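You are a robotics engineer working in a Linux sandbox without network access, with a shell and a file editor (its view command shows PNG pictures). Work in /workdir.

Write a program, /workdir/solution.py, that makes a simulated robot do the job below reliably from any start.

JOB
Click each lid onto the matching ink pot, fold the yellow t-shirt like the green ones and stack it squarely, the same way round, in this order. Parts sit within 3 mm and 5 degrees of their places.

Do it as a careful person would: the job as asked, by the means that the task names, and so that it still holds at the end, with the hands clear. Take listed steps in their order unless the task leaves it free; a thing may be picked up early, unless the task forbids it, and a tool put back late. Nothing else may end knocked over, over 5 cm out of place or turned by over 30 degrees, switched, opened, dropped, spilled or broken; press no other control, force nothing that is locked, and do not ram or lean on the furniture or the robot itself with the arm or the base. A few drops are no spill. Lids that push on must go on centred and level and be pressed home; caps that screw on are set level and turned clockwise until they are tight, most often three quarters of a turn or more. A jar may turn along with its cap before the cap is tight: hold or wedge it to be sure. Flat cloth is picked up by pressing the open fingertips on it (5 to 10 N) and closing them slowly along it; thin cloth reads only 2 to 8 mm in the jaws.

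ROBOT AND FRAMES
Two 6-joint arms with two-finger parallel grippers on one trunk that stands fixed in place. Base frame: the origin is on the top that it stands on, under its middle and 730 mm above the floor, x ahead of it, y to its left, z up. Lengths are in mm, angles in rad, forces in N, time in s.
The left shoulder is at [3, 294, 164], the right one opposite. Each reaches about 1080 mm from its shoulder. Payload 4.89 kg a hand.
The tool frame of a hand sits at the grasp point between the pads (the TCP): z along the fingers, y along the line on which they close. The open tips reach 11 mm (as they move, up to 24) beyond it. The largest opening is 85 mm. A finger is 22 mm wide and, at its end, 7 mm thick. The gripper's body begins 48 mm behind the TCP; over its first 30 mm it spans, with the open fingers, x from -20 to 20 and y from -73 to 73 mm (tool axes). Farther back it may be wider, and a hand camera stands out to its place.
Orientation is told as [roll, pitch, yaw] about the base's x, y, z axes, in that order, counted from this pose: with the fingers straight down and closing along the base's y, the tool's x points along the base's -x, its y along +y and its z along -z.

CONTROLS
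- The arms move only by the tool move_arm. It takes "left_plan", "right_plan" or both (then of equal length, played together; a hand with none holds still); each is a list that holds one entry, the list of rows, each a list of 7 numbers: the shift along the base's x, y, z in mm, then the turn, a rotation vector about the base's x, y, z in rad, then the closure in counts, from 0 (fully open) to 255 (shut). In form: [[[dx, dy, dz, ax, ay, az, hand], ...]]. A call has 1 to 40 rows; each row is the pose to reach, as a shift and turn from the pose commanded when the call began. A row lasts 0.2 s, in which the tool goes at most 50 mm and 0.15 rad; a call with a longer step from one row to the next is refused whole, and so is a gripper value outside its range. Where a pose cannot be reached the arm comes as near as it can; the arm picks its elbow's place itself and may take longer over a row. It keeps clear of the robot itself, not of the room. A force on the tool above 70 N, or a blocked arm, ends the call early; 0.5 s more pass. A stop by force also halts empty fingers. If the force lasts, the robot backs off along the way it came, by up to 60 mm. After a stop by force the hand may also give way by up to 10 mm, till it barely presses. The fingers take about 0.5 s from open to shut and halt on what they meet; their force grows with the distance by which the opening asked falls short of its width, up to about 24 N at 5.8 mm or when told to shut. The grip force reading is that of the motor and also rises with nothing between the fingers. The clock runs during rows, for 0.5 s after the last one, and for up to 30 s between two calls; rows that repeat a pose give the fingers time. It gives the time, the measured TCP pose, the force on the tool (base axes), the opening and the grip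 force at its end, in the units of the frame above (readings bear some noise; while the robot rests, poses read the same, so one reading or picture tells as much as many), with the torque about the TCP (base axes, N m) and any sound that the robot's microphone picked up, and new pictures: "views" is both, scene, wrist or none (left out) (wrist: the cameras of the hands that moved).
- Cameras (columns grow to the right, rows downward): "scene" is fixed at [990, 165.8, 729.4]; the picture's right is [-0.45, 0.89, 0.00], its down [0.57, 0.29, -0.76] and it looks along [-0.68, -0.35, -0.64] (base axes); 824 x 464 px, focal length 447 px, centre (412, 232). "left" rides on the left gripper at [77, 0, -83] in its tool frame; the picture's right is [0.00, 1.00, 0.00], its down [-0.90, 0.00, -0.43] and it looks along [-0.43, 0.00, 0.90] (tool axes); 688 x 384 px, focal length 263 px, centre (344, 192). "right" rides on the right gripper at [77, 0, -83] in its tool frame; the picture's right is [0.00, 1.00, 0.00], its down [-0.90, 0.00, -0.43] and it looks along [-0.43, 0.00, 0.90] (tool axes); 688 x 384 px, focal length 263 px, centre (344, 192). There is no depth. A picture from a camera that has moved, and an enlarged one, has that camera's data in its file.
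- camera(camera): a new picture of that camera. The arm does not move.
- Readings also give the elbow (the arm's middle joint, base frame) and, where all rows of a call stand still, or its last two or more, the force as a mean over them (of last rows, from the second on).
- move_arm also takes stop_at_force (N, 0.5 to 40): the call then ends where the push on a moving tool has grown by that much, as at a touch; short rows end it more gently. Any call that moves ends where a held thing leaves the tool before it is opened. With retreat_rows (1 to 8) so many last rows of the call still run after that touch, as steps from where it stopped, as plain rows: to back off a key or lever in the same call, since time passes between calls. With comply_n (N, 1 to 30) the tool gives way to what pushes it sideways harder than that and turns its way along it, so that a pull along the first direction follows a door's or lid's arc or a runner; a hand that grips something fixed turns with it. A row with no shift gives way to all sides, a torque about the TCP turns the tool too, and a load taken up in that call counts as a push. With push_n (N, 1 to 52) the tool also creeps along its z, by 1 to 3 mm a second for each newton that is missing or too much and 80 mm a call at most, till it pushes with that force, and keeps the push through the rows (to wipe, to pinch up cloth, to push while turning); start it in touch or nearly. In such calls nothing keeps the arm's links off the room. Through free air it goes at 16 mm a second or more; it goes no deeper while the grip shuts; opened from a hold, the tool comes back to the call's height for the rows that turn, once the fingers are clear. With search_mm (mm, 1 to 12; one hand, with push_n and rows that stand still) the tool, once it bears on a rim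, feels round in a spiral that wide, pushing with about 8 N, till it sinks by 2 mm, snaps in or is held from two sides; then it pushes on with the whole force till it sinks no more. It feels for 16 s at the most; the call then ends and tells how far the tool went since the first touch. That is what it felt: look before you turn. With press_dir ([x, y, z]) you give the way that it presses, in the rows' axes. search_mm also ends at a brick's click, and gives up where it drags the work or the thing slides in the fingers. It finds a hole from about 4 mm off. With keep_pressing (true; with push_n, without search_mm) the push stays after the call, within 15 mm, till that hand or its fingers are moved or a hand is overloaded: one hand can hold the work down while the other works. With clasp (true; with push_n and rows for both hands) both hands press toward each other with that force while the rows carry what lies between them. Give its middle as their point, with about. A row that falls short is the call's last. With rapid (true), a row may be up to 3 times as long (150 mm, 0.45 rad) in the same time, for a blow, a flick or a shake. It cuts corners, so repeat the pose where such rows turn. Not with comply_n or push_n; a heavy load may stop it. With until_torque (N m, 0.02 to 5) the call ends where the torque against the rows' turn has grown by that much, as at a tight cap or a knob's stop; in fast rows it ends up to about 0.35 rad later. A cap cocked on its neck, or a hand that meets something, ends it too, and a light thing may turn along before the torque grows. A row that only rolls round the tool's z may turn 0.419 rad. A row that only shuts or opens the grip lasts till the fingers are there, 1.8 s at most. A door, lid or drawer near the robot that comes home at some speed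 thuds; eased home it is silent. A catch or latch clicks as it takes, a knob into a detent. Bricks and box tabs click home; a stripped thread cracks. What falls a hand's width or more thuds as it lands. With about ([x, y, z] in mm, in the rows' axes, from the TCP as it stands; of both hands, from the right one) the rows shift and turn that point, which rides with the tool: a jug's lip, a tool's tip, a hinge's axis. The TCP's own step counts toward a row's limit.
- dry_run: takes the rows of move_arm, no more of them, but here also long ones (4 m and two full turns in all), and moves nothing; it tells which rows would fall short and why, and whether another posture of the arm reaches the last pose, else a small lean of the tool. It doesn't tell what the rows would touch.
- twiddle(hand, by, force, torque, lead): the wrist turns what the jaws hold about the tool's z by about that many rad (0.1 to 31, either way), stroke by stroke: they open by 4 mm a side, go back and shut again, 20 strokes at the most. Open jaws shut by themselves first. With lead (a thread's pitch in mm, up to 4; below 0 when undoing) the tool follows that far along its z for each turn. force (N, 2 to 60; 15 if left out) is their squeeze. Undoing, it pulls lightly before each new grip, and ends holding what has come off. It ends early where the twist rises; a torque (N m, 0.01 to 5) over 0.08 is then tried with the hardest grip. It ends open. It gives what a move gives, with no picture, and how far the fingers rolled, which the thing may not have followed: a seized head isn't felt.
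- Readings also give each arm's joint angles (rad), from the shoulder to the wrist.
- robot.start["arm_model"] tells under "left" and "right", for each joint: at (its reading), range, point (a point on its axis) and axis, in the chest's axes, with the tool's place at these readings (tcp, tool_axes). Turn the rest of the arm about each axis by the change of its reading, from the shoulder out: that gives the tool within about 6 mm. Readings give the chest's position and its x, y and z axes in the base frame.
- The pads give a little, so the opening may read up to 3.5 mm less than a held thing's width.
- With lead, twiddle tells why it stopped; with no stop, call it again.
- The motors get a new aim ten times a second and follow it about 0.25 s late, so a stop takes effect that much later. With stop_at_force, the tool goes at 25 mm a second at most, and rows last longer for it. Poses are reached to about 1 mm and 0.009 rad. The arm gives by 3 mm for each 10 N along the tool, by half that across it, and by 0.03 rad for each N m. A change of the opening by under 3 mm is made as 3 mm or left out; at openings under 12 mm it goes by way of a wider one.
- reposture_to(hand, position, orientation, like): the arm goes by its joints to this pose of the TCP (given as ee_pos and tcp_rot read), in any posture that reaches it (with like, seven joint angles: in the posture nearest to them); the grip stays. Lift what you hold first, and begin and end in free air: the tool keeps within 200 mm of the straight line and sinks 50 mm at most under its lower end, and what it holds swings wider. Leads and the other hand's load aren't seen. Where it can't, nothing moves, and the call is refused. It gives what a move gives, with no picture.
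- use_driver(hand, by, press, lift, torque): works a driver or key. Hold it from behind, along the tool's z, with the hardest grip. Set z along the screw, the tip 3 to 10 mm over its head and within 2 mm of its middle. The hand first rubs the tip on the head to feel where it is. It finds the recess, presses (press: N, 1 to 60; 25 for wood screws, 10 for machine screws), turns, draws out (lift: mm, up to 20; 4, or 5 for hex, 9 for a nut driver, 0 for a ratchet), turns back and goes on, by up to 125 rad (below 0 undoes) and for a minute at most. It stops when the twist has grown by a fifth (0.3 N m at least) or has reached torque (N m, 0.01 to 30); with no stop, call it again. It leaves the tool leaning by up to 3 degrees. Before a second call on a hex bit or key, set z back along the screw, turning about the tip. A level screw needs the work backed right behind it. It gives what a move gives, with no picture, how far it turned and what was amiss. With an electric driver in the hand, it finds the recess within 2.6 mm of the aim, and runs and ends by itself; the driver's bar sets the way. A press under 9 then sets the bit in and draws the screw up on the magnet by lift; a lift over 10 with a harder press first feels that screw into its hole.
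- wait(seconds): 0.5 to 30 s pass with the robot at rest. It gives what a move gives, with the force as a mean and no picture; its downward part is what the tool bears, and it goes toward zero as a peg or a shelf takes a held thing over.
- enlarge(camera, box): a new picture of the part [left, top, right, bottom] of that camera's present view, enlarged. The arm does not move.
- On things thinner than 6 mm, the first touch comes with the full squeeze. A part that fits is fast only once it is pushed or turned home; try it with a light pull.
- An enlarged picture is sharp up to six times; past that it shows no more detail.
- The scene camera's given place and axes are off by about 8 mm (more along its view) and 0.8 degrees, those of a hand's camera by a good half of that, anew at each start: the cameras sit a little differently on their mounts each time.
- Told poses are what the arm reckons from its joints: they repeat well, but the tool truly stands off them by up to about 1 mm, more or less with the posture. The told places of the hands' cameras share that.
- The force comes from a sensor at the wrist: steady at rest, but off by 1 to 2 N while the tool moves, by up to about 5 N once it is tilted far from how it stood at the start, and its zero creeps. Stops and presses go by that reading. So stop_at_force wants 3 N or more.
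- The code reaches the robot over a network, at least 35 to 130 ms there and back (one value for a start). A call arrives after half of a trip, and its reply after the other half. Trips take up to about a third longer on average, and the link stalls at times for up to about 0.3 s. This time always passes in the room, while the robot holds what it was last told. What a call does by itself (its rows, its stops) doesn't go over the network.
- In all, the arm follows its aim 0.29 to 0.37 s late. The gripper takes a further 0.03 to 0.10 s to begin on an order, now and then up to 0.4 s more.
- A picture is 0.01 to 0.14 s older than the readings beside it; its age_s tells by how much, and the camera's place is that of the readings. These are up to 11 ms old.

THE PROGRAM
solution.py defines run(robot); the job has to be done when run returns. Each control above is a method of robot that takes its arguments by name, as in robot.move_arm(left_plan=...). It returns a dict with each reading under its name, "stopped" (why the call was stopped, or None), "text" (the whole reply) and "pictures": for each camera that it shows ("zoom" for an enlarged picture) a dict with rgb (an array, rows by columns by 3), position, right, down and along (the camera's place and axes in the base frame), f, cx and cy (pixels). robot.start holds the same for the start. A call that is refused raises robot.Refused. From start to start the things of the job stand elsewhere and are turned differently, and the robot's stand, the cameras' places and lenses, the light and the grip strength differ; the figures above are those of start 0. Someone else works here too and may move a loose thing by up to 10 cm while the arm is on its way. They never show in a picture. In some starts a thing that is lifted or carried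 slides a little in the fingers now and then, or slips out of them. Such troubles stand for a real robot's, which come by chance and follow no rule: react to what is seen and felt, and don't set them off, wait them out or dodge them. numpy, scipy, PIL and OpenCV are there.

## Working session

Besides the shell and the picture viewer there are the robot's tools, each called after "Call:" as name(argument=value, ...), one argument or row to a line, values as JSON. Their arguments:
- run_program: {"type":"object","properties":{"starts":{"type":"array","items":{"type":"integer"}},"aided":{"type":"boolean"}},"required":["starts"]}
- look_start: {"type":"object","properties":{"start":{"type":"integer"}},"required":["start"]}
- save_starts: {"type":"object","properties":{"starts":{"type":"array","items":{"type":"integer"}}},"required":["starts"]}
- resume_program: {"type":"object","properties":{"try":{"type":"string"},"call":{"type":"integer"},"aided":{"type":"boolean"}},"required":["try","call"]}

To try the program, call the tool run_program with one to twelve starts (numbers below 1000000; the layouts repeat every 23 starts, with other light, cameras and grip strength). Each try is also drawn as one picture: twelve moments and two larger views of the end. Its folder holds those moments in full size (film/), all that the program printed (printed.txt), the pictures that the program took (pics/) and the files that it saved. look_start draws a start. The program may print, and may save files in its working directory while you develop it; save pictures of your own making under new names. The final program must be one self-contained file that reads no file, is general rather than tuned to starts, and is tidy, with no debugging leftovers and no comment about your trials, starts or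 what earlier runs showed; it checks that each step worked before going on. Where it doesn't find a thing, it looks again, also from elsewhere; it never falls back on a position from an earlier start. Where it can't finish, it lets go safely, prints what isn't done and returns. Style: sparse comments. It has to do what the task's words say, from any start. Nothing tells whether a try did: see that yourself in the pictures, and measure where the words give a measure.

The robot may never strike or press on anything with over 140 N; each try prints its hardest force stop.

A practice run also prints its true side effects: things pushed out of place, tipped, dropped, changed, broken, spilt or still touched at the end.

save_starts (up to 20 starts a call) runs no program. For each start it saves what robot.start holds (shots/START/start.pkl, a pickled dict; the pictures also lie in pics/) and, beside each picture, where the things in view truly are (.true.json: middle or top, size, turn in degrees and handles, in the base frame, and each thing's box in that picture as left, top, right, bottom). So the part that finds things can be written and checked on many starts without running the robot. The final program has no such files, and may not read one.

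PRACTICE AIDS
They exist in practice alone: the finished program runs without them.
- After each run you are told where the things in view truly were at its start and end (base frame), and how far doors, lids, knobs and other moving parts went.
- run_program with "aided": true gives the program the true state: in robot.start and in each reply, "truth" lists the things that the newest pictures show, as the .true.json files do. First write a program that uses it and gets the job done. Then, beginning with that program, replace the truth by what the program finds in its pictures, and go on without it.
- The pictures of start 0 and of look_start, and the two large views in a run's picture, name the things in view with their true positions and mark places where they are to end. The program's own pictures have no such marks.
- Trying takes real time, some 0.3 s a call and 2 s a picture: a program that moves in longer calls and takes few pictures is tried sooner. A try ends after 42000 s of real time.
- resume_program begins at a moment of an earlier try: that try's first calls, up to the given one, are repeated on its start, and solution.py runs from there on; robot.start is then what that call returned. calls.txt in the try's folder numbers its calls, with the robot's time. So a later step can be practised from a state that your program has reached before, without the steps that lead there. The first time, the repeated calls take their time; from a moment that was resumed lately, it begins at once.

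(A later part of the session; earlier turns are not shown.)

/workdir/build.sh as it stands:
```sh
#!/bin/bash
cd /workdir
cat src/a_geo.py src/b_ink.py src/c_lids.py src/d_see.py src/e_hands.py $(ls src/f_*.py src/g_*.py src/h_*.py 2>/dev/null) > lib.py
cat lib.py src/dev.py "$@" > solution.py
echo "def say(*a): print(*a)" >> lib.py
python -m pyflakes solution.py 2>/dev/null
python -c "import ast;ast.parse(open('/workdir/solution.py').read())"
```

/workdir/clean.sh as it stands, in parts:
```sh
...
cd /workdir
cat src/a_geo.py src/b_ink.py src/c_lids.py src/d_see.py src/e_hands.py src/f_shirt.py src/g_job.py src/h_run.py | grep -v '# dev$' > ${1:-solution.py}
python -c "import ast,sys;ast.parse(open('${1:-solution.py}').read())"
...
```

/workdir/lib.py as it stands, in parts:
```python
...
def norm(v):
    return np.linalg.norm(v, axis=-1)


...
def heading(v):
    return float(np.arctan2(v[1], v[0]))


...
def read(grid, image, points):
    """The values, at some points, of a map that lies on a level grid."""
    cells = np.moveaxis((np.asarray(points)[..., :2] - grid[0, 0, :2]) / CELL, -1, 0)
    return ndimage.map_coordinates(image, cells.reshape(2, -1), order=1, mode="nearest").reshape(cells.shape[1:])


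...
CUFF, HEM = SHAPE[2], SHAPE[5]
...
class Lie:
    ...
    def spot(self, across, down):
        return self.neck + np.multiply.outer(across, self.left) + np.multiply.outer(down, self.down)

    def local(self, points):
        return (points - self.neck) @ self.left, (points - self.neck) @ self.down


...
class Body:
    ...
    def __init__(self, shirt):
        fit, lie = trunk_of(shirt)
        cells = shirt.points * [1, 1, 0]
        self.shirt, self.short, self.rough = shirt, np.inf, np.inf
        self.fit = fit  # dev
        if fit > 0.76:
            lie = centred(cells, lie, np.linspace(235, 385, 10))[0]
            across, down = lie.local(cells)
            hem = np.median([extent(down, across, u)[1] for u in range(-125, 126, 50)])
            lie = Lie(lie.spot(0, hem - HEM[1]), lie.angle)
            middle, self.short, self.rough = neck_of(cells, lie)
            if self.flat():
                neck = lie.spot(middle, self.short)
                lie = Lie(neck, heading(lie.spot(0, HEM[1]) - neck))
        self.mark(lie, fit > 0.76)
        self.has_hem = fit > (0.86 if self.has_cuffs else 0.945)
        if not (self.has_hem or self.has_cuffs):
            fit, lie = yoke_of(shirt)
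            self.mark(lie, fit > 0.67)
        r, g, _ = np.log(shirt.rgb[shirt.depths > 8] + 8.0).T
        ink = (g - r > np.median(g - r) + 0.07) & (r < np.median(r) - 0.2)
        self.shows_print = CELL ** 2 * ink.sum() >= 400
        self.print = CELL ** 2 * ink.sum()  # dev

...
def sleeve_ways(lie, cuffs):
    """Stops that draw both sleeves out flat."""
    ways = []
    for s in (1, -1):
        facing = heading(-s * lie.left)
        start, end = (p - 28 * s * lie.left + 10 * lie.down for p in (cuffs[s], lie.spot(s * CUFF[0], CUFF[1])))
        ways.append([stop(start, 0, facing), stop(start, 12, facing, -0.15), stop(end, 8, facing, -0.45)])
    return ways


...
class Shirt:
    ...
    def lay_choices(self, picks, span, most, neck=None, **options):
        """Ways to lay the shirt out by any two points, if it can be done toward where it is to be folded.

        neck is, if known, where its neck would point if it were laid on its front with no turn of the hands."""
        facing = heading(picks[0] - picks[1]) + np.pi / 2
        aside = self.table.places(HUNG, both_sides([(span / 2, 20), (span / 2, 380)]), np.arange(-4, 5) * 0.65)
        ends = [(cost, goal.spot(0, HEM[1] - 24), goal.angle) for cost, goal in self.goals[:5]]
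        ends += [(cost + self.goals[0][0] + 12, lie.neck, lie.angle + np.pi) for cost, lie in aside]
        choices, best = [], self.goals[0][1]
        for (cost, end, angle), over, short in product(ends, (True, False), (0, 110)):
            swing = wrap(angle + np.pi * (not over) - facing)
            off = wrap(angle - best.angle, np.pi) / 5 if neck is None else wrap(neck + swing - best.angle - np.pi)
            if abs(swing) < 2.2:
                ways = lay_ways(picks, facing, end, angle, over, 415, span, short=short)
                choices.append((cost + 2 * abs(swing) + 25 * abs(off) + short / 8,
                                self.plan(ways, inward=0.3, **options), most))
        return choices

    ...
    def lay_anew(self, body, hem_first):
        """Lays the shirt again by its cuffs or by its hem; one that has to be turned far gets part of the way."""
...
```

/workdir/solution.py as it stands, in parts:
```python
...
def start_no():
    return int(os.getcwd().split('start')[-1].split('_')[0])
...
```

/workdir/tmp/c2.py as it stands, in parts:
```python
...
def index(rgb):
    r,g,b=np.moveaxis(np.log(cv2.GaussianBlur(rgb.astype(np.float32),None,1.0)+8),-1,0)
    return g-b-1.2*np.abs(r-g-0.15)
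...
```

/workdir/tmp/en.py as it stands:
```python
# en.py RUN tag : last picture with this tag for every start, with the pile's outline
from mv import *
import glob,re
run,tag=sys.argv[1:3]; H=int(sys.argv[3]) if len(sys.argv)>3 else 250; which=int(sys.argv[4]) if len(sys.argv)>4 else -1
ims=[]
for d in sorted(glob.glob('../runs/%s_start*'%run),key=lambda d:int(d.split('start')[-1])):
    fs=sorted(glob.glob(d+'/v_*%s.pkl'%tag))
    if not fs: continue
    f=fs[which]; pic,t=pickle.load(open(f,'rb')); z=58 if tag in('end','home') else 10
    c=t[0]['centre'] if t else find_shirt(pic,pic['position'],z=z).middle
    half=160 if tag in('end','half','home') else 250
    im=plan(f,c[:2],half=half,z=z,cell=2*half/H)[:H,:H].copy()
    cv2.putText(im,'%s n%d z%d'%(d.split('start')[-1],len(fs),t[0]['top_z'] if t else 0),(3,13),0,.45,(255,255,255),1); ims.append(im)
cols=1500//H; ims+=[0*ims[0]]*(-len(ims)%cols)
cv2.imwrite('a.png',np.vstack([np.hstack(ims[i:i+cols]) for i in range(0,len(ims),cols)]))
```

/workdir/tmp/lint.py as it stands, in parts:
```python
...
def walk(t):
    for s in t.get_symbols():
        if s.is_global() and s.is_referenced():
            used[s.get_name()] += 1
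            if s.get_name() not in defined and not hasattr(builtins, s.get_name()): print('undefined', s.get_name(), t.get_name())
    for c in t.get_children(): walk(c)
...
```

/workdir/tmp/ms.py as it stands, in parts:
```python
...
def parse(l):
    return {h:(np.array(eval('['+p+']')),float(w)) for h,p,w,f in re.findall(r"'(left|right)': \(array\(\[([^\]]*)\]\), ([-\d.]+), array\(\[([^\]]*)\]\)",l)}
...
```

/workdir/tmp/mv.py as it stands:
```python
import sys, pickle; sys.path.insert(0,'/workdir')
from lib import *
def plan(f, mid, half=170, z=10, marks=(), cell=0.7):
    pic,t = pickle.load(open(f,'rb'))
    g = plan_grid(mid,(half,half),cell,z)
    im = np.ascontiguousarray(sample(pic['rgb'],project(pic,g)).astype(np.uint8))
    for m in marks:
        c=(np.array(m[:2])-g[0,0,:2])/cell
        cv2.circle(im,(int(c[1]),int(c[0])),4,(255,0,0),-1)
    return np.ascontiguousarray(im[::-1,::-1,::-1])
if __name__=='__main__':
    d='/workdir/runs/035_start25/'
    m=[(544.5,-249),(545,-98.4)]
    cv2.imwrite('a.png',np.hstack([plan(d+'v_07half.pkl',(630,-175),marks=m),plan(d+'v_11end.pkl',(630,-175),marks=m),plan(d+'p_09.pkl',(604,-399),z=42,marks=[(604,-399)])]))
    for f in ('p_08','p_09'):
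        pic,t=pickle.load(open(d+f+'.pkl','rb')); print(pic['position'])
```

Call:
run_program(
  starts=[230,231,232,233,234,235,236,237,238,240,243,251],
  aided=true,
)

```text
start 230: the program ran to its end; ended at 470 s after 133 calls; force stops 0; side effects: none; picture: runs/055_start230/film.png
truly, at the start (base frame, mm): ink pot strip middle [421.0, 100.0, 21.0], turned 91.0 degrees; green pot lid middle [356.0, 183.0, 11.0], turned 91.0 degrees; blue pot lid middle [542.0, 163.0, 11.0], turned 146.0 degrees; red pot lid middle [255.0, 172.0, 9.0], turned 127.0 degrees; purple pot lid middle [482.0, 186.0, 11.0], turned 91.0 degrees; black pot lid middle [419.0, 184.0, 11.0], turned 91.0 degrees; yellow t-shirt middle [176.0, -604.0, 33.0], its own corners (two of the hem, then the upper outer ends) [[132.0, -580.0, 1.0], [196.0, -594.0, 1.0], [263.0, -602.0, 1.0], [106.0, -630.0, 1.0]], the middle of its top edge [219.0, -609.0, 40.0], 18% lying open; folded green t-shirt middle [463.0, -613.0, 31.0], turned 87.0 degrees; inking mat middle [420.0, 142.0, 3.0], turned 91.0 degrees; folded green t-shirt middle [464.0, -613.0, 10.0], turned 84.0 degrees
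truly, at the end (base frame, mm): ink pot strip middle [421.0, 100.0, 21.0], turned 91.0 degrees; green pot lid middle [356.0, 183.0, 11.0], turned 91.0 degrees; blue pot lid middle [542.0, 163.0, 11.0], turned 146.0 degrees; red pot lid middle [255.0, 172.0, 9.0], turned 127.0 degrees; purple pot lid middle [482.0, 186.0, 11.0], turned 91.0 degrees; black pot lid middle [419.0, 184.0, 11.0], turned 91.0 degrees; yellow t-shirt middle [383.0, -183.0, 5.0], its own corners (two of the hem, then the upper outer ends) [[139.0, -317.0, 2.0], [179.0, -6.0, 13.0], [519.0, 36.0, 7.0], [455.0, -417.0, 4.0]], the middle of its top edge [578.0, -205.0, 2.0], 95% lying open; inking mat middle [420.0, 142.0, 3.0], turned 91.0 degrees
Done.

start 231: the program ran to its end; ended at 500 s after 158 calls; force stops 0; side effects: none; picture: runs/055_start231/film.png
truly, at the start (base frame, mm): ink pot strip middle [530.0, 91.0, 21.0], turned 93.0 degrees; green pot lid middle [462.0, 211.0, 10.0], turned -52.0 degrees; blue pot lid middle [652.0, 180.0, 11.0], turned 93.0 degrees; red pot lid middle [373.0, 165.0, 11.0], turned -83.0 degrees; purple pot lid middle [589.0, 178.0, 11.0], turned 93.0 degrees; black pot lid middle [531.0, 165.0, 11.0], turned 26.0 degrees; yellow t-shirt middle [280.0, -581.0, 33.0], its own corners (two of the hem, then the upper outer ends) [[230.0, -579.0, 1.0], [294.0, -563.0, 1.0], [357.0, -540.0, 1.0], [229.0, -636.0, 1.0]], the middle of its top edge [321.0, -566.0, 40.0], 19% lying open; folded green t-shirt middle [564.0, -623.0, 31.0], turned 83.0 degrees; folded green t-shirt middle [566.0, -620.0, 10.0], turned 81.0 degrees; inking mat middle [528.0, 133.0, 3.0], turned 93.0 degrees
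truly, at the end (base frame, mm): ink pot strip middle [530.0, 91.0, 21.0], turned 93.0 degrees; green pot lid middle [462.0, 211.0, 10.0], turned -52.0 degrees; blue pot lid middle [652.0, 180.0, 11.0], turned 93.0 degrees; red pot lid middle [373.0, 165.0, 11.0], turned -83.0 degrees; purple pot lid middle [589.0, 178.0, 11.0], turned 93.0 degrees; black pot lid middle [531.0, 165.0, 11.0], turned 26.0 degrees; yellow t-shirt middle [499.0, -207.0, 5.0], its own corners (two of the hem, then the upper outer ends) [[277.0, -358.0, 2.0], [285.0, -40.0, 15.0], [583.0, -29.0, 5.0], [583.0, -388.0, 1.0]], the middle of its top edge [693.0, -212.0, 2.0], 90% lying open; inking mat middle [528.0, 133.0, 3.0], turned 93.0 degrees; folded green t-shirt middle [564.0, -623.0, 31.0], turned 83.0 degrees; folded green t-shirt middle [566.0, -620.0, 10.0], turned 81.0 degrees
Not done: the shirt (the shirt could not be spread out)

start 232: the program ran to its end; ended at 425 s after 150 calls; force stops 0; side effects: none; picture: runs/055_start232/film.png
truly, at the start (base frame, mm): ink pot strip middle [571.0, 111.0, 21.0], turned 107.0 degrees; green pot lid middle [486.0, 173.0, 11.0], turned 107.0 degrees; blue pot lid middle [697.0, 220.0, 11.0], turned -17.0 degrees; red pot lid middle [426.0, 154.0, 11.0], turned 107.0 degrees; purple pot lid middle [607.0, 210.0, 11.0], turned 107.0 degrees; black pot lid middle [547.0, 191.0, 11.0], turned 107.0 degrees; yellow t-shirt middle [323.0, -590.0, 33.0], its own corners (two of the hem, then the upper outer ends) [[276.0, -573.0, 1.0], [342.0, -577.0, 1.0], [409.0, -574.0, 1.0], [258.0, -628.0, 1.0]], the middle of its top edge [367.0, -587.0, 39.0], 18% lying open; inking mat middle [559.0, 151.0, 3.0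], turned 107.0 degrees; folded green t-shirt middle [611.0, -579.0, 31.0], turned 93.0 degrees; folded green t-shirt middle [612.0, -584.0, 10.0], turned 90.0 degrees
truly, at the end (base frame, mm): ink pot strip middle [571.0, 111.0, 21.0], turned 107.0 degrees; green pot lid middle [486.0, 173.0, 11.0], turned 107.0 degrees; blue pot lid middle [697.0, 220.0, 11.0], turned -17.0 degrees; red pot lid middle [426.0, 154.0, 11.0], turned 107.0 degrees; purple pot lid middle [607.0, 210.0, 11.0], turned 107.0 degrees; black pot lid middle [547.0, 191.0, 11.0], turned 107.0 degrees; yellow t-shirt middle [551.0, -195.0, 6.0], its own corners (two of the hem, then the upper outer ends) [[311.0, -311.0, 2.0], [367.0, -15.0, 7.0], [650.0, -35.0, 1.0], [598.0, -368.0, 4.0]], the middle of its top edge [738.0, -227.0, 2.0], 87% lying open; inking mat middle [559.0, 151.0, 3.0], turned 107.0 degrees
Done.

start 233: the program ran to its end; ended at 484 s after 138 calls; force stops 0; side effects: none; picture: runs/055_start233/film.png
truly, at the start (base frame, mm): ink pot strip middle [255.0, 85.0, 21.0], turned -92.0 degrees; green pot lid middle [324.0, 193.0, 11.0], turned -7.0 degrees; blue pot lid middle [394.0, 186.0, 11.0], turned -46.0 degrees; red pot lid middle [262.0, 172.0, 11.0], turned -152.0 degrees; purple pot lid middle [448.0, 97.0, 11.0], turned 8.0 degrees; black pot lid middle [528.0, 94.0, 11.0], turned 163.0 degrees; yellow t-shirt middle [169.0, -639.0, 33.0], its own corners (two of the hem, then the upper outer ends) [[120.0, -630.0, 1.0], [185.0, -624.0, 1.0], [251.0, -610.0, 1.0], [110.0, -686.0, 1.0]], the middle of its top edge [211.0, -630.0, 39.0], 18% lying open; folded green t-shirt middle [481.0, -642.0, 31.0], turned 92.0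 degrees; folded green t-shirt middle [482.0, -646.0, 10.0], turned 89.0 degrees; inking mat middle [412.0, 135.0, 3.0], turned 89.0 degrees
truly, at the end (base frame, mm): ink pot strip middle [255.0, 85.0, 21.0], turned -92.0 degrees; green pot lid middle [324.0, 193.0, 11.0], turned -7.0 degrees; blue pot lid middle [394.0, 186.0, 11.0], turned -46.0 degrees; red pot lid middle [262.0, 172.0, 11.0], turned -152.0 degrees; purple pot lid middle [448.0, 97.0, 11.0], turned 8.0 degrees; black pot lid middle [528.0, 94.0, 11.0], turned 163.0 degrees; yellow t-shirt middle [379.0, -157.0, 5.0], its own corners (two of the hem, then the upper outer ends) [[138.0, -279.0, 8.0], [179.0, 10.0, 8.0], [485.0, -39.0, 6.0], [452.0, -332.0, 1.0]], the middle of its top edge [575.0, -174.0, 2.0], 89% lying open; inking mat middle [412.0, 135.0, 3.0], turned 89.0 degrees
Done.

start 234: the program ran to its end; ended at 565 s after 165 calls; force stops 0; side effects: none; picture: runs/055_start234/film.png
truly, at the start (base frame, mm): ink pot strip middle [607.0, 89.0, 21.0], turned 90.0 degrees; green pot lid middle [546.0, 150.0, 11.0], turned 177.0 degrees; blue pot lid middle [763.0, 192.0, 10.0], turned -157.0 degrees; red pot lid middle [488.0, 190.0, 11.0], turned 165.0 degrees; purple pot lid middle [662.0, 162.0, 11.0], turned -152.0 degrees; black pot lid middle [606.0, 173.0, 11.0], turned 90.0 degrees; yellow t-shirt middle [362.0, -603.0, 33.0], its own corners (two of the hem, then the upper outer ends) [[317.0, -581.0, 1.0], [382.0, -592.0, 1.0], [449.0, -597.0, 1.0], [293.0, -633.0, 1.0]], the middle of its top edge [406.0, -605.0, 39.0], 18% lying open; inking mat middle [607.0, 131.0, 3.0], turned 90.0 degrees; folded green t-shirt middle [671.0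, -627.0, 31.0], turned 94.0 degrees
truly, at the end (base frame, mm): ink pot strip middle [607.0, 89.0, 21.0], turned 90.0 degrees; green pot lid middle [546.0, 150.0, 11.0], turned 177.0 degrees; blue pot lid middle [763.0, 192.0, 10.0], turned -157.0 degrees; red pot lid middle [488.0, 190.0, 11.0], turned 165.0 degrees; purple pot lid middle [662.0, 162.0, 11.0], turned -152.0 degrees; black pot lid middle [606.0, 173.0, 11.0], turned 90.0 degrees; yellow t-shirt middle [509.0, -182.0, 5.0], its own corners (two of the hem, then the upper outer ends) [[275.0, -311.0, 2.0], [321.0, -15.0, 1.0], [608.0, -46.0, 1.0], [577.0, -352.0, 1.0]], the middle of its top edge [704.0, -198.0, 2.0], 91% lying open; inking mat middle [607.0, 131.0, 3.0], turned 90.0 degrees
Done.

start 235: the program ran to its end; ended at 539 s after 173 calls; force stops 0; side effects: none; picture: runs/055_start235/film.png
truly, at the start (base frame, mm): ink pot strip middle [185.0, 65.0, 21.0], turned 101.0 degrees; green pot lid middle [116.0, 165.0, 11.0], turned 132.0 degrees; blue pot lid middle [282.0, 303.0, 11.0], turned -77.0 degrees; red pot lid middle [25.0, 129.0, 9.0], turned 70.0 degrees; purple pot lid middle [204.0, 292.0, 11.0], turned 81.0 degrees; black pot lid middle [162.0, 207.0, 11.0], turned 132.0 degrees; yellow t-shirt middle [544.0, -538.0, 33.0], its own corners (two of the hem, then the upper outer ends) [[512.0, -577.0, 1.0], [538.0, -517.0, 1.0], [558.0, -452.0, 1.0], [557.0, -612.0, 1.0]], the middle of its top edge [556.0, -496.0, 40.0], 18% lying open; folded green t-shirt middle [735.0, -296.0, 31.0], turned 135.0 degrees; folded green t-shirt middle [738.0, -296.0, 10.0], turned 132.0 degrees
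truly, at the end (base frame, mm): ink pot strip middle [185.0, 65.0, 21.0], turned 101.0 degrees; green pot lid middle [116.0, 165.0, 11.0], turned 132.0 degrees; blue pot lid middle [282.0, 303.0, 11.0], turned -77.0 degrees; red pot lid middle [25.0, 129.0, 9.0], turned 70.0 degrees; purple pot lid middle [204.0, 292.0, 11.0], turned 81.0 degrees; black pot lid middle [162.0, 207.0, 11.0], turned 132.0 degrees; yellow t-shirt middle [455.0, -98.0, 4.0], its own corners (two of the hem, then the upper outer ends) [[409.0, -355.0, 2.0], [202.0, -154.0, 10.0], [404.0, 92.0, 9.0], [698.0, -177.0, 3.0]], the middle of its top edge [585.0, 44.0, 2.0], 91% lying open; inking mat middle [190.0, 176.0, 3.0], turned 132.0 degrees
Done.

start 236: the program ran to its end; ended at 440 s after 129 calls; force stops 0; side effects: none; picture: runs/055_start236/film.png
truly, at the start (base frame, mm): ink pot strip middle [613.0, 102.0, 21.0], turned 84.0 degrees; green pot lid middle [559.0, 192.0, 11.0], turned 84.0 degrees; blue pot lid middle [741.0, 210.0, 10.0], turned -19.0 degrees; red pot lid middle [496.0, 199.0, 11.0], turned 84.0 degrees; purple pot lid middle [684.0, 179.0, 11.0], turned 84.0 degrees; black pot lid middle [621.0, 186.0, 11.0], turned 84.0 degrees; yellow t-shirt middle [360.0, -648.0, 33.0], its own corners (two of the hem, then the upper outer ends) [[311.0, -636.0, 1.0], [377.0, -634.0, 1.0], [443.0, -624.0, 1.0], [298.0, -691.0, 1.0]], the middle of its top edge [403.0, -642.0, 40.0], 18% lying open; folded green t-shirt middle [663.0, -622.0, 31.0], turned 97.0 degrees; inking mat middle [617.0, 144.0, 3.0], turned 84.0 degrees; folded green t-shirt middle [663.0, -630.0, 10.0], turned 94.0 degrees
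truly, at the end (base frame, mm): ink pot strip middle [613.0, 102.0, 21.0], turned 84.0 degrees; green pot lid middle [559.0, 192.0, 11.0], turned 84.0 degrees; blue pot lid middle [741.0, 210.0, 10.0], turned -19.0 degrees; red pot lid middle [496.0, 199.0, 11.0], turned 84.0 degrees; purple pot lid middle [684.0, 179.0, 11.0], turned 84.0 degrees; black pot lid middle [621.0, 186.0, 11.0], turned 84.0 degrees; yellow t-shirt middle [522.0, -192.0, 4.0], its own corners (two of the hem, then the upper outer ends) [[328.0, -376.0, 2.0], [286.0, -79.0, 9.0], [592.0, 55.0, 5.0], [651.0, -401.0, 1.0]], the middle of its top edge [717.0, -171.0, 4.0], 94% lying open
Done.

start 237: the program ran to its end; ended at 381 s after 110 calls; force stops 0; side effects: none; picture: runs/055_start237/film.png
truly, at the start (base frame, mm): ink pot strip middle [579.0, 74.0, 21.0], turned 100.0 degrees; green pot lid middle [502.0, 146.0, 11.0], turned 100.0 degrees; blue pot lid middle [716.0, 180.0, 11.0], turned 130.0 degrees; red pot lid middle [418.0, 107.0, 11.0], turned -110.0 degrees; purple pot lid middle [626.0, 168.0, 11.0], turned 100.0 degrees; black pot lid middle [552.0, 173.0, 11.0], turned 104.0 degrees; yellow t-shirt middle [336.0, -602.0, 33.0], its own corners (two of the hem, then the upper outer ends) [[294.0, -575.0, 1.0], [357.0, -594.0, 1.0], [423.0, -605.0, 1.0], [264.0, -624.0, 1.0]], the middle of its top edge [379.0, -609.0, 39.0], 18% lying open; folded green t-shirt middle [613.0, -605.0, 31.0], turned 89.0 degrees; folded green t-shirt middle [615.0, -607.0, 10.0], turned 87.0 degrees; inking mat middle [572.0, 116.0, 3.0], turned 100.0 degrees
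truly, at the end (base frame, mm): ink pot strip middle [579.0, 74.0, 21.0], turned 100.0 degrees; green pot lid middle [502.0, 146.0, 11.0], turned 100.0 degrees; blue pot lid middle [716.0, 180.0, 11.0], turned 130.0 degrees; red pot lid middle [418.0, 107.0, 11.0], turned -110.0 degrees; purple pot lid middle [626.0, 168.0, 11.0], turned 100.0 degrees; black pot lid middle [552.0, 173.0, 11.0], turned 104.0 degrees; yellow t-shirt middle [467.0, -145.0, 4.0], its own corners (two of the hem, then the upper outer ends) [[215.0, -229.0, 5.0], [295.0, 52.0, 12.0], [638.0, 49.0, 13.0], [497.0, -397.0, 8.0]], the middle of its top edge [655.0, -197.0, 2.0], 95% lying open; inking mat middle [572.0, 116.0, 3.0], turned 100.0 degrees
Done.

start 238: the program ran to its end; ended at 451 s after 154 calls; force stops 0; side effects: none; picture: runs/055_start238/film.png
truly, at the start (base frame, mm): ink pot strip middle [618.0, 74.0, 21.0], turned 94.0 degrees; green pot lid middle [551.0, 194.0, 10.0], turned -86.0 degrees; blue pot lid middle [731.0, 201.0, 11.0], turned 19.0 degrees; red pot lid middle [499.0, 133.0, 11.0], turned 46.0 degrees; purple pot lid middle [685.0, 139.0, 11.0], turned -173.0 degrees; black pot lid middle [612.0, 158.0, 11.0], turned 94.0 degrees; yellow t-shirt middle [408.0, -661.0, 33.0], its own corners (two of the hem, then the upper outer ends) [[362.0, -642.0, 1.0], [427.0, -649.0, 1.0], [494.0, -649.0, 1.0], [341.0, -695.0, 1.0]], the middle of its top edge [452.0, -661.0, 39.0], 19% lying open; inking mat middle [615.0, 116.0, 3.0], turned 94.0 degrees; folded green t-shirt middle [663.0, -575.0, 31.0], turned 92.0 degrees; folded green t-shirt middle [664.0, -580.0, 10.0], turned 90.0 degrees
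truly, at the end (base frame, mm): ink pot strip middle [618.0, 74.0, 21.0], turned 94.0 degrees; green pot lid middle [551.0, 194.0, 10.0], turned -86.0 degrees; blue pot lid middle [731.0, 201.0, 11.0], turned 19.0 degrees; red pot lid middle [499.0, 133.0, 11.0], turned 46.0 degrees; purple pot lid middle [685.0, 139.0, 11.0], turned -173.0 degrees; black pot lid middle [612.0, 158.0, 11.0], turned 94.0 degrees; yellow t-shirt middle [590.0, -208.0, 6.0], its own corners (two of the hem, then the upper outer ends) [[373.0, -362.0, 2.0], [371.0, -71.0, 5.0], [669.0, -59.0, 1.0], [659.0, -383.0, 1.0]], the middle of its top edge [781.0, -202.0, 2.0], 89% lying open; inking mat middle [615.0, 116.0, 3.0], turned 94.0 degrees; folded green t-shirt middle [663.0, -575.0, 31.0], turned 92.0 degrees; folded green t-shirt middle [664.0, -580.0, 10.0], turned 90.0 degrees
Not done: the shirt (the shirt could not be spread out)

start 240: the program ran to its end; ended at 424 s after 134 calls; force stops 0; side effects: none; picture: runs/055_start240/film.png
truly, at the start (base frame, mm): ink pot strip middle [483.0, 113.0, 21.0], turned -86.0 degrees; green pot lid middle [357.0, 194.0, 11.0], turned 92.0 degrees; blue pot lid middle [544.0, 216.0, 11.0], turned -79.0 degrees; red pot lid middle [294.0, 191.0, 11.0], turned 92.0 degrees; purple pot lid middle [420.0, 220.0, 11.0], turned -174.0 degrees; black pot lid middle [300.0, 130.0, 11.0], turned 77.0 degrees; yellow t-shirt middle [153.0, -660.0, 33.0], its own corners (two of the hem, then the upper outer ends) [[104.0, -652.0, 1.0], [168.0, -644.0, 1.0], [234.0, -629.0, 1.0], [95.0, -708.0, 1.0]], the middle of its top edge [195.0, -650.0, 40.0], 18% lying open; folded green t-shirt middle [473.0, -608.0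, 31.0], turned 92.0 degrees; folded green t-shirt middle [475.0, -612.0, 10.0], turned 90.0 degrees; inking mat middle [422.0, 154.0, 3.0], turned 92.0 degrees
truly, at the end (base frame, mm): ink pot strip middle [483.0, 113.0, 21.0], turned -86.0 degrees; green pot lid middle [357.0, 194.0, 11.0], turned 92.0 degrees; blue pot lid middle [544.0, 216.0, 11.0], turned -79.0 degrees; red pot lid middle [294.0, 191.0, 11.0], turned 92.0 degrees; purple pot lid middle [420.0, 220.0, 11.0], turned -174.0 degrees; black pot lid middle [300.0, 130.0, 11.0], turned 77.0 degrees; yellow t-shirt middle [403.0, -179.0, 4.0], its own corners (two of the hem, then the upper outer ends) [[162.0, -303.0, 5.0], [201.0, -8.0, 2.0], [537.0, 32.0, 10.0], [487.0, -427.0, 2.0]], the middle of its top edge [595.0, -203.0, 2.0], 96% lying open; inking mat middle [422.0, 154.0, 3.0], turned 92.0 degrees
Done.

start 243: the program ran to its end; ended at 444 s after 136 calls; force stops 0; side effects: none; picture: runs/055_start243/film.png
truly, at the start (base frame, mm): ink pot strip middle [527.0, 63.0, 21.0], turned 80.0 degrees; green pot lid middle [478.0, 179.0, 11.0], turned 126.0 degrees; blue pot lid middle [725.0, 151.0, 9.0], turned 110.0 degrees; red pot lid middle [410.0, 188.0, 11.0], turned -160.0 degrees; purple pot lid middle [644.0, 187.0, 11.0], turned -167.0 degrees; black pot lid middle [570.0, 181.0, 11.0], turned -73.0 degrees; yellow t-shirt middle [301.0, -618.0, 33.0], its own corners (two of the hem, then the upper outer ends) [[252.0, -607.0, 1.0], [317.0, -603.0, 1.0], [383.0, -591.0, 1.0], [241.0, -663.0, 1.0]], the middle of its top edge [343.0, -610.0, 40.0], 18% lying open; inking mat middle [560.0, 142.0, 3.0], turned 90.0 degrees; folded green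 t-shirt middle [610.0, -588.0, 31.0], turned 94.0 degrees; folded green t-shirt middle [609.0, -594.0, 10.0], turned 92.0 degrees
truly, at the end (base frame, mm): ink pot strip middle [527.0, 63.0, 21.0], turned 80.0 degrees; green pot lid middle [478.0, 179.0, 11.0], turned 126.0 degrees; blue pot lid middle [725.0, 151.0, 9.0], turned 110.0 degrees; red pot lid middle [410.0, 188.0, 11.0], turned -160.0 degrees; purple pot lid middle [644.0, 187.0, 11.0], turned -167.0 degrees; black pot lid middle [570.0, 181.0, 11.0], turned -73.0 degrees; yellow t-shirt middle [556.0, -243.0, 4.0], its own corners (two of the hem, then the upper outer ends) [[344.0, -410.0, 9.0], [327.0, -96.0, 2.0], [651.0, -16.0, 1.0], [674.0, -464.0, 15.0]], the middle of its top edge [751.0, -232.0, 2.0], 93% lying open; inking mat middle [560.0, 142.0, 3.0], turned 90.0 degrees
Done.

start 251: the program ran to its end; ended at 545 s after 173 calls; force stops 0; side effects: none; picture: runs/055_start251/film.png
truly, at the start (base frame, mm): ink pot strip middle [577.0, 72.0, 21.0], turned -107.0 degrees; green pot lid middle [454.0, 165.0, 10.0], turned 73.0 degrees; blue pot lid middle [766.0, 206.0, 11.0], turned 75.0 degrees; red pot lid middle [493.0, 220.0, 11.0], turned 93.0 degrees; purple pot lid middle [681.0, 169.0, 11.0], turned -56.0 degrees; black pot lid middle [614.0, 186.0, 11.0], turned 91.0 degrees; yellow t-shirt middle [360.0, -625.0, 33.0], its own corners (two of the hem, then the upper outer ends) [[310.0, -618.0, 1.0], [375.0, -609.0, 1.0], [440.0, -592.0, 1.0], [304.0, -675.0, 1.0]], the middle of its top edge [402.0, -614.0, 40.0], 19% lying open; inking mat middle [614.0, 144.0, 3.0], turned 91.0 degrees; folded green t-shirt middle [670.0, -615.0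, 31.0], turned 88.0 degrees; folded green t-shirt middle [672.0, -616.0, 10.0], turned 86.0 degrees
truly, at the end (base frame, mm): ink pot strip middle [577.0, 72.0, 21.0], turned -107.0 degrees; green pot lid middle [454.0, 165.0, 10.0], turned 73.0 degrees; blue pot lid middle [766.0, 206.0, 11.0], turned 75.0 degrees; red pot lid middle [493.0, 220.0, 11.0], turned 93.0 degrees; purple pot lid middle [681.0, 169.0, 11.0], turned -56.0 degrees; black pot lid middle [614.0, 186.0, 11.0], turned 91.0 degrees; yellow t-shirt middle [494.0, -257.0, 5.0], its own corners (two of the hem, then the upper outer ends) [[450.0, -532.0, 10.0], [260.0, -317.0, 12.0], [428.0, -23.0, 13.0], [504.0, -218.0, 1.0]], the middle of its top edge [662.0, -142.0, 2.0], 76% lying open; folded green t-shirt middle [670.0, -615.0, 31.0], turned 88.0 degrees; folded green t-shirt middle [672.0, -616.0, 10.0], turned 86.0 degrees; inking mat middle [614.0, 144.0, 3.0], turned 91.0 degrees; fern tea towel middle [90.0, -640.0, 22.0], its own corners [[159.0, -547.0, 7.0], [17.0, -656.0, 5.0], [33.0, -635.0, 69.0], [200.0, -673.0, 1.0]], 22% lying open
Not done: the shirt (the shirt could not be spread out)
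```

```bash
cd /workdir/tmp && python sm.py 055; python en.py 055 spread
```

```text
230 (155) B- 4.0 B- <hem0:92,cuff2:28> 7.2/6.8 STOP: spa291 B- <cuff2:11,cuff3:37> E 6.8/4.8 STOP: spa403 STOP: B.99:82/3@163 E 4.0/4.0 STOP: spa290 B.99:11/5P@-7 E 4.0/5.2 spa446 B.0:113/16@-143 E 4.4/4.8 STOP: spa289 B.99:6/6P@149 E 4.4/2.9 STOP: spa282 B.0:9/2@-7 X-3 (4762)
231 (149) B- 4.4 B- <hem1:107,cuff3:37> E 6.9/5.3 STOP: spa293 B.78:162/26P@155 <cuff3:27,cuff2:8> E 4.8/3.9 spa449 B.96:97/16P@175 4.8/4.8 spa461 T290_282_252 dra258 2.8/2.3 B.99:178/17@0 for209 3.9/3.9 B.99:103/14@-4 dra249 3.7/2.8 B.99:106/15@-10 dra256 for256 4.4/3.2 B.97:91/14@-14 dra223 3.2/2.8 B.99:95/14@-16 E 4.4/2.8 STOP: spa302 B.99:9/4@-4 X-2 3.7/3.9 STOP: B.0:46/4@-3 for55 2.8/3.9 <run_path>.Unfinished: the shirt could not be spread out (5152)
232 (130) B- 3.3 B- <hem1:109,cuff2:29> 6.7/8.9 STOP: spa279 B- <cuff2:19,cuff3:6> E 3.7/3.7 STOP: spa245 B.8:162/14@-130 <hem0:4,cuff3:13> E 3.7/4.4 STOP: spa332 B.95:58/14P@73 4.1/3.7 spa462 T302_292_278 dra240 3.7/2.2 B.98:135/14@-3 for213 3.3/3.3 B.99:120/17@2 dra289 3.7/2.2 B.99:123/15@-3 E 4.8/3.0 STOP: spa299 B.99:18/3@-9 X-2 3.7/3.3 STOP: B.99:56/3@-7 for64 2.2/3.0 B.99:20/4@-9 X-3 (4746)
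233 (121) B- 3.2 B- <cuff3:37,cuff2:10> 5.9/5.7 STOP: spa295 B- <cuff2:14,hem0:10> E 4.3/5.1 spa450 STOP: B- <cuff2:19,cuff3:11> <cuff2:19,hem1:183> <cuff2:32,cuff3:11> E 5.9/4.3 STOP: spa439 B.91:139/21P@-165 <cuff3:16,hem0:8> E 4.9/3.5 STOP: spa340 B.9:47/4@-94 E 2.7/4.1 STOP: spa307 B.99:14/2@-10 X-7 3.5/3.5 STOP: B.99:42/3@-11 dra52 1.1/2.7 B.0:11/3@-5 X42 for32 2.7/2.7 B.0:10/5@-7 X-8 (5067)
234 (128) B- 3.6 B- <hem0:109,hem1:72> 4.8/6.9 STOP: spa227 B- <cuff2:9,hem0:76> <cuff2:9,hem0:52> E 6.9/3.9 STOP: spa422 STOP: B.94:126/16@-179 E 3.9/3.9 STOP: spa283 B.0:3/5P@111 3.6/0.0 LOST B.99:6/5P@111 3.6/0.0 LOST B.99:7/5P@111 3.6/2.7 spa462 T306_320_297 dra217 3.3/2.7 B.0:120/18@-1 dra292 for181 3.6/3.6 B.0:109/17@-1 dra269 2.4/3.6 B.0:117/18@3 E 3.6/4.5 STOP: spa301 B.0:5/5@-5 X-3 (4882)
235 (114) B- 4.8 B- <hem0:113,cuff3:9> 4.8/3.6 STOP: spa348 B- <hem1:72,cuff2:11> E 7.2/4.8 STOP: spa343 B- <cuff3:11,hem1:77> E 3.2/4.8 STOP: spa443 B- <cuff3:3,cuff2:7> E 8.0/3.6 STOP:right hand out of reach, approached as far as the arm can: row 13 (r spa416 B.87:129/16@165 E 3.2/4.4 STOP: spa296 B.99:5/3P@76 6.0/7.2 STOP: spa417 B.91:129/15@-35 <cuff2:47,hem1:16> E 4.4/4.0 STOP: spa339 B.93:10/4@61 6.4/3.6 STOP: spa444 T291_307_344 dra200 3.6/2.4 B.91:20/3@0 X53 for91 2.8/3.2 B.97:14/6@2 X-2 (5770)
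236 (138) B- 6.1 B- <hem0:109,cuff2:32> 6.8/8.5 STOP: spa269 B- <hem1:56,cuff3:9> E 4.8/4.1 STOP: spa338 B- <cuff3:7,cuff2:14> E 4.1/4.4 spa450 B.92:93/139@-175 E 4.1/4.1 STOP: spa288 B.99:2/4@112 3.1/8.5 spa462 T308_315_300 dra217 4.1/3.1 B.0:8/5@9 X-4 (4627)
237 (149) B- 2.4 B- <cuff3:14,hem1:63> 7.2/7.7 STOP: spa408 B- <cuff2:8,cuff3:21> E 3.6/4.3 spa450 B.88:50/6@-174 E 3.6/8.4 spa447 B.94:82/2@-148 4.1/4.3 spa463 T297_265_250 dra260 2.4/2.9 B.99:10/3@-16 X-1 (4013)
238 (138) B- 6.1 B- <hem0:69,hem1:64> 7.2/2.7 STOP: spa350 B- <hem0:105,hem1:11> E 4.2/2.3 STOP: spa306 B- <cuff2:13,hem1:24> E 3.0/3.4 STOP: spa331 B.8:29/6P@-80 YP 3.0/3.4 spa463 T272_293_290 dra234 2.7/2.3 B.95:118/17@6 dra284 for170 3.4/3.4 B.96:110/12@1 dra258 2.7/2.7 B.98:120/13@-4 E 3.0/3.4 STOP: spa291 B.98:80/5@5 for110 2.3/2.7 B.99:86/4@-2 dra100 2.7/4.6 B.98:59/4@5 for89 2.7/3.4 <run_path>.Unfinished: the shirt could not be spread out (5305)
240 (148) B- 4.8 B- <hem0:105,cuff2:66> 6.8/2.8 STOP: spa279 B- <cuff2:91,cuff3:8> E 4.0/3.6 STOP: spa313 B.8:48/20@120 <hem1:4,cuff3:17> E 3.2/4.0 spa450 B- <cuff2:7,cuff3:5> <hem1:6,cuff2:7> E 4.4/2.8 STOP: spa343 B.86:40/50@50 Y 2.8/3.6 spa462 T294_321_325 dra202 2.4/2.8 B.99:9/17@-8 dra66 for61 2.4/2.4 B.99:7/7@-8 X-6 (4414)
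243 (140) B- 7.2 B- <hem1:100,cuff2:35> 7.9/5.9 STOP: LOST B- <cuff2:4,hem0:34> <cuff2:85,hem0:93> E 3.6/6.8 STOP: spa394 B- <cuff3:18,hem0:76> E 2.9/7.9 SLIP LOST B- <cuff3:39,cuff2:112> 5.9/6.5 STOP: spa392 B.84:166/44@154 <cuff3:7,hem0:24> E 4.0/4.0 STOP: spa323 B.96:58/13@69 3.2/6.5 spa463 T306_274_275 dra250 2.9/2.9 B.0:26/11@-1 dra90 for89 3.6/4.0 B.0:8/6@2 X-3 (5393)
251 (144) B- 6.8 B- <hem0:104,cuff2:29> 3.1/5.1 STOP: spa408 B- <hem0:5,hem1:18> E 4.1/4.1 STOP: spa287 B.99:35/4P@0 E 4.4/4.1 STOP: spa285 B.0:28/5P@113 4.4/4.1 STOP: spa397 B.91:109/15@-2 dra261 4.4/3.7 B.98:120/13@-5 dra281 for237 3.7/5.1 B.98:99/14@-8 E 2.7/4.1 STOP: spa292 B- <hem0:7,cuff3:139> E 3.7/3.1 STOP: spa445 B- <hem0:14,hem1:2> E 3.1/3.1 STOP: spa294 B.93:68/5@0 <hem0:15,cuff3:182> E 5.1/3.1 spa449 <run_path>.Unfinished: the shirt could not be spread out (5619)
```

View /workdir/tmp/a.png

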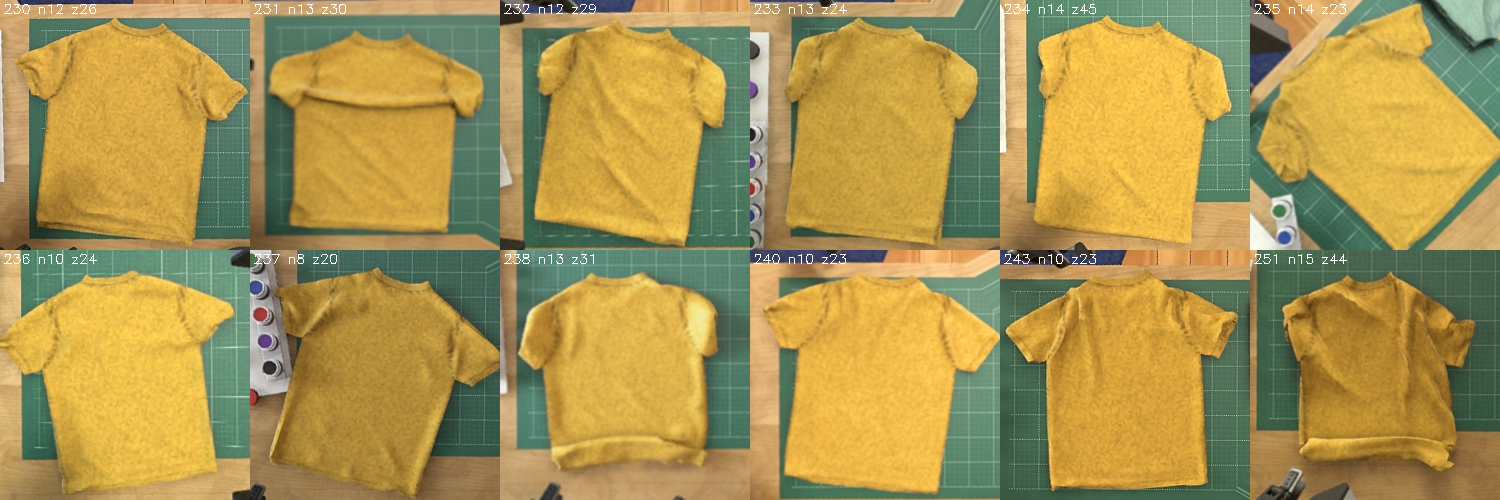

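```bash
cd /workdir/tmp && cat > h7.py <<'EOF'
import glob,re,numpy as np
for f in sorted(glob.glob('../runs/0[45]*_start*/log.txt')):
    oc=None
    for l in open(f):
        if '] look ' in l and 'own_corners' in l:
            t=eval(l[l.index('{'):]); oc=np.array(t['own_corners']); neck=np.array(t['neck'])
        if '] body ' in l and oc is not None:
            v=[float(x) for x in re.findall(r'-?\d+\.?\d*|inf',l.split('body')[1])]
            if len(v)!=10: continue
            fit,short,rough,pr,w1,w2,area,x,y,ang=v
            if 0.8<fit<0.95 and rough<10 and min(w1,w2)<=185:
                d=np.linalg.norm(oc[:2,:2]-[x,y],axis=1)
                print(f[8:20],fit,short,rough,w1,w2,'hem dist (463 ok)',d.round())
EOF
python h7.py
```

```text
051_start184 0.84 89.0 5.0 179.0 209.0 hem dist (463 ok) [486. 444.]
051_start184 0.87 127.0 9.0 149.0 143.0 hem dist (463 ok) [438. 375.]
051_start185 0.87 37.0 8.0 235.0 163.0 hem dist (463 ok) [398. 422.]
055_start251 0.93 68.0 5.0 214.0 170.0 hem dist (463 ok) [399. 386.]
```

```bash
cd /workdir && python - <<'EOF'
p='src/g_job.py'; s=open(p).read()
s=s.replace("product(ends, (True, False), (0, 110))","product(ends, (True, False), (0, 55, 110))")
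open(p,'w').write(s)
p='src/d_see.py'; s=open(p).read()
s=s.replace("fit > (0.86 if self.has_cuffs else 0.945)","fit > (0.86 if self.has_cuffs else 0.9 if self.rough < 7 else 0.945)")
open(p,'w').write(s)
p='src/f_shirt.py'; s=open(p).read()
s=s.replace("""        facing = heading(-s * lie.left)
        start, end = (p - 28 * s * lie.left + 10 * lie.down for p in (cuffs[s], lie.spot(s * CUFF[0], CUFF[1])))
""","""        facing, down = heading(-s * lie.left), min(CUFF[1], lie.local(cuffs[s])[1] + 15)
        start, end = (p - 28 * s * lie.left + 10 * lie.down for p in (cuffs[s], lie.spot(s * CUFF[0], down)))
""")
open(p,'w').write(s)
EOF
cat > src/x16.py <<'EOF'

if start_no() % 2:
    LIDS = False
    _spread = Shirt.spread
    FOLDING_TRIES = 1
    def spread(self):
        self.lay_anew(_spread(self), True)
        return _spread(self)
    Shirt.spread = spread
SPREADING_TRIES = 11
FOLDING_TRIES = 1
EOF
cat > tmp/cov.py <<'EOF'
import glob,sys,re,ast
seen=set()
for f in glob.glob('../runs/*/cov.txt'):
    L=open(f.replace('cov.txt','solution.py')).read().split('\n')
    for n in map(int,open(f).read().split()): seen.add((L[n-2].strip(),L[n-1].strip()))
src=open('../lib.py').read(); L=src.split('\n')
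ns=sorted({n.lineno for n in ast.walk(ast.parse(src)) if isinstance(n,ast.stmt) and not (isinstance(n,ast.Expr) and isinstance(n.value,ast.Constant))})
lo,hi=map(int,sys.argv[1:3])
for n in ns:
    if lo<=n<hi and (L[n-2].strip(),L[n-1].strip()) not in seen and '# dev' not in L[n-1]: print(n,L[n-1])
EOF
./build.sh src/xdev.py src/x16.py; ls runs/055_start230/cov.txt
```

```text
runs/055_start230/cov.txt
```

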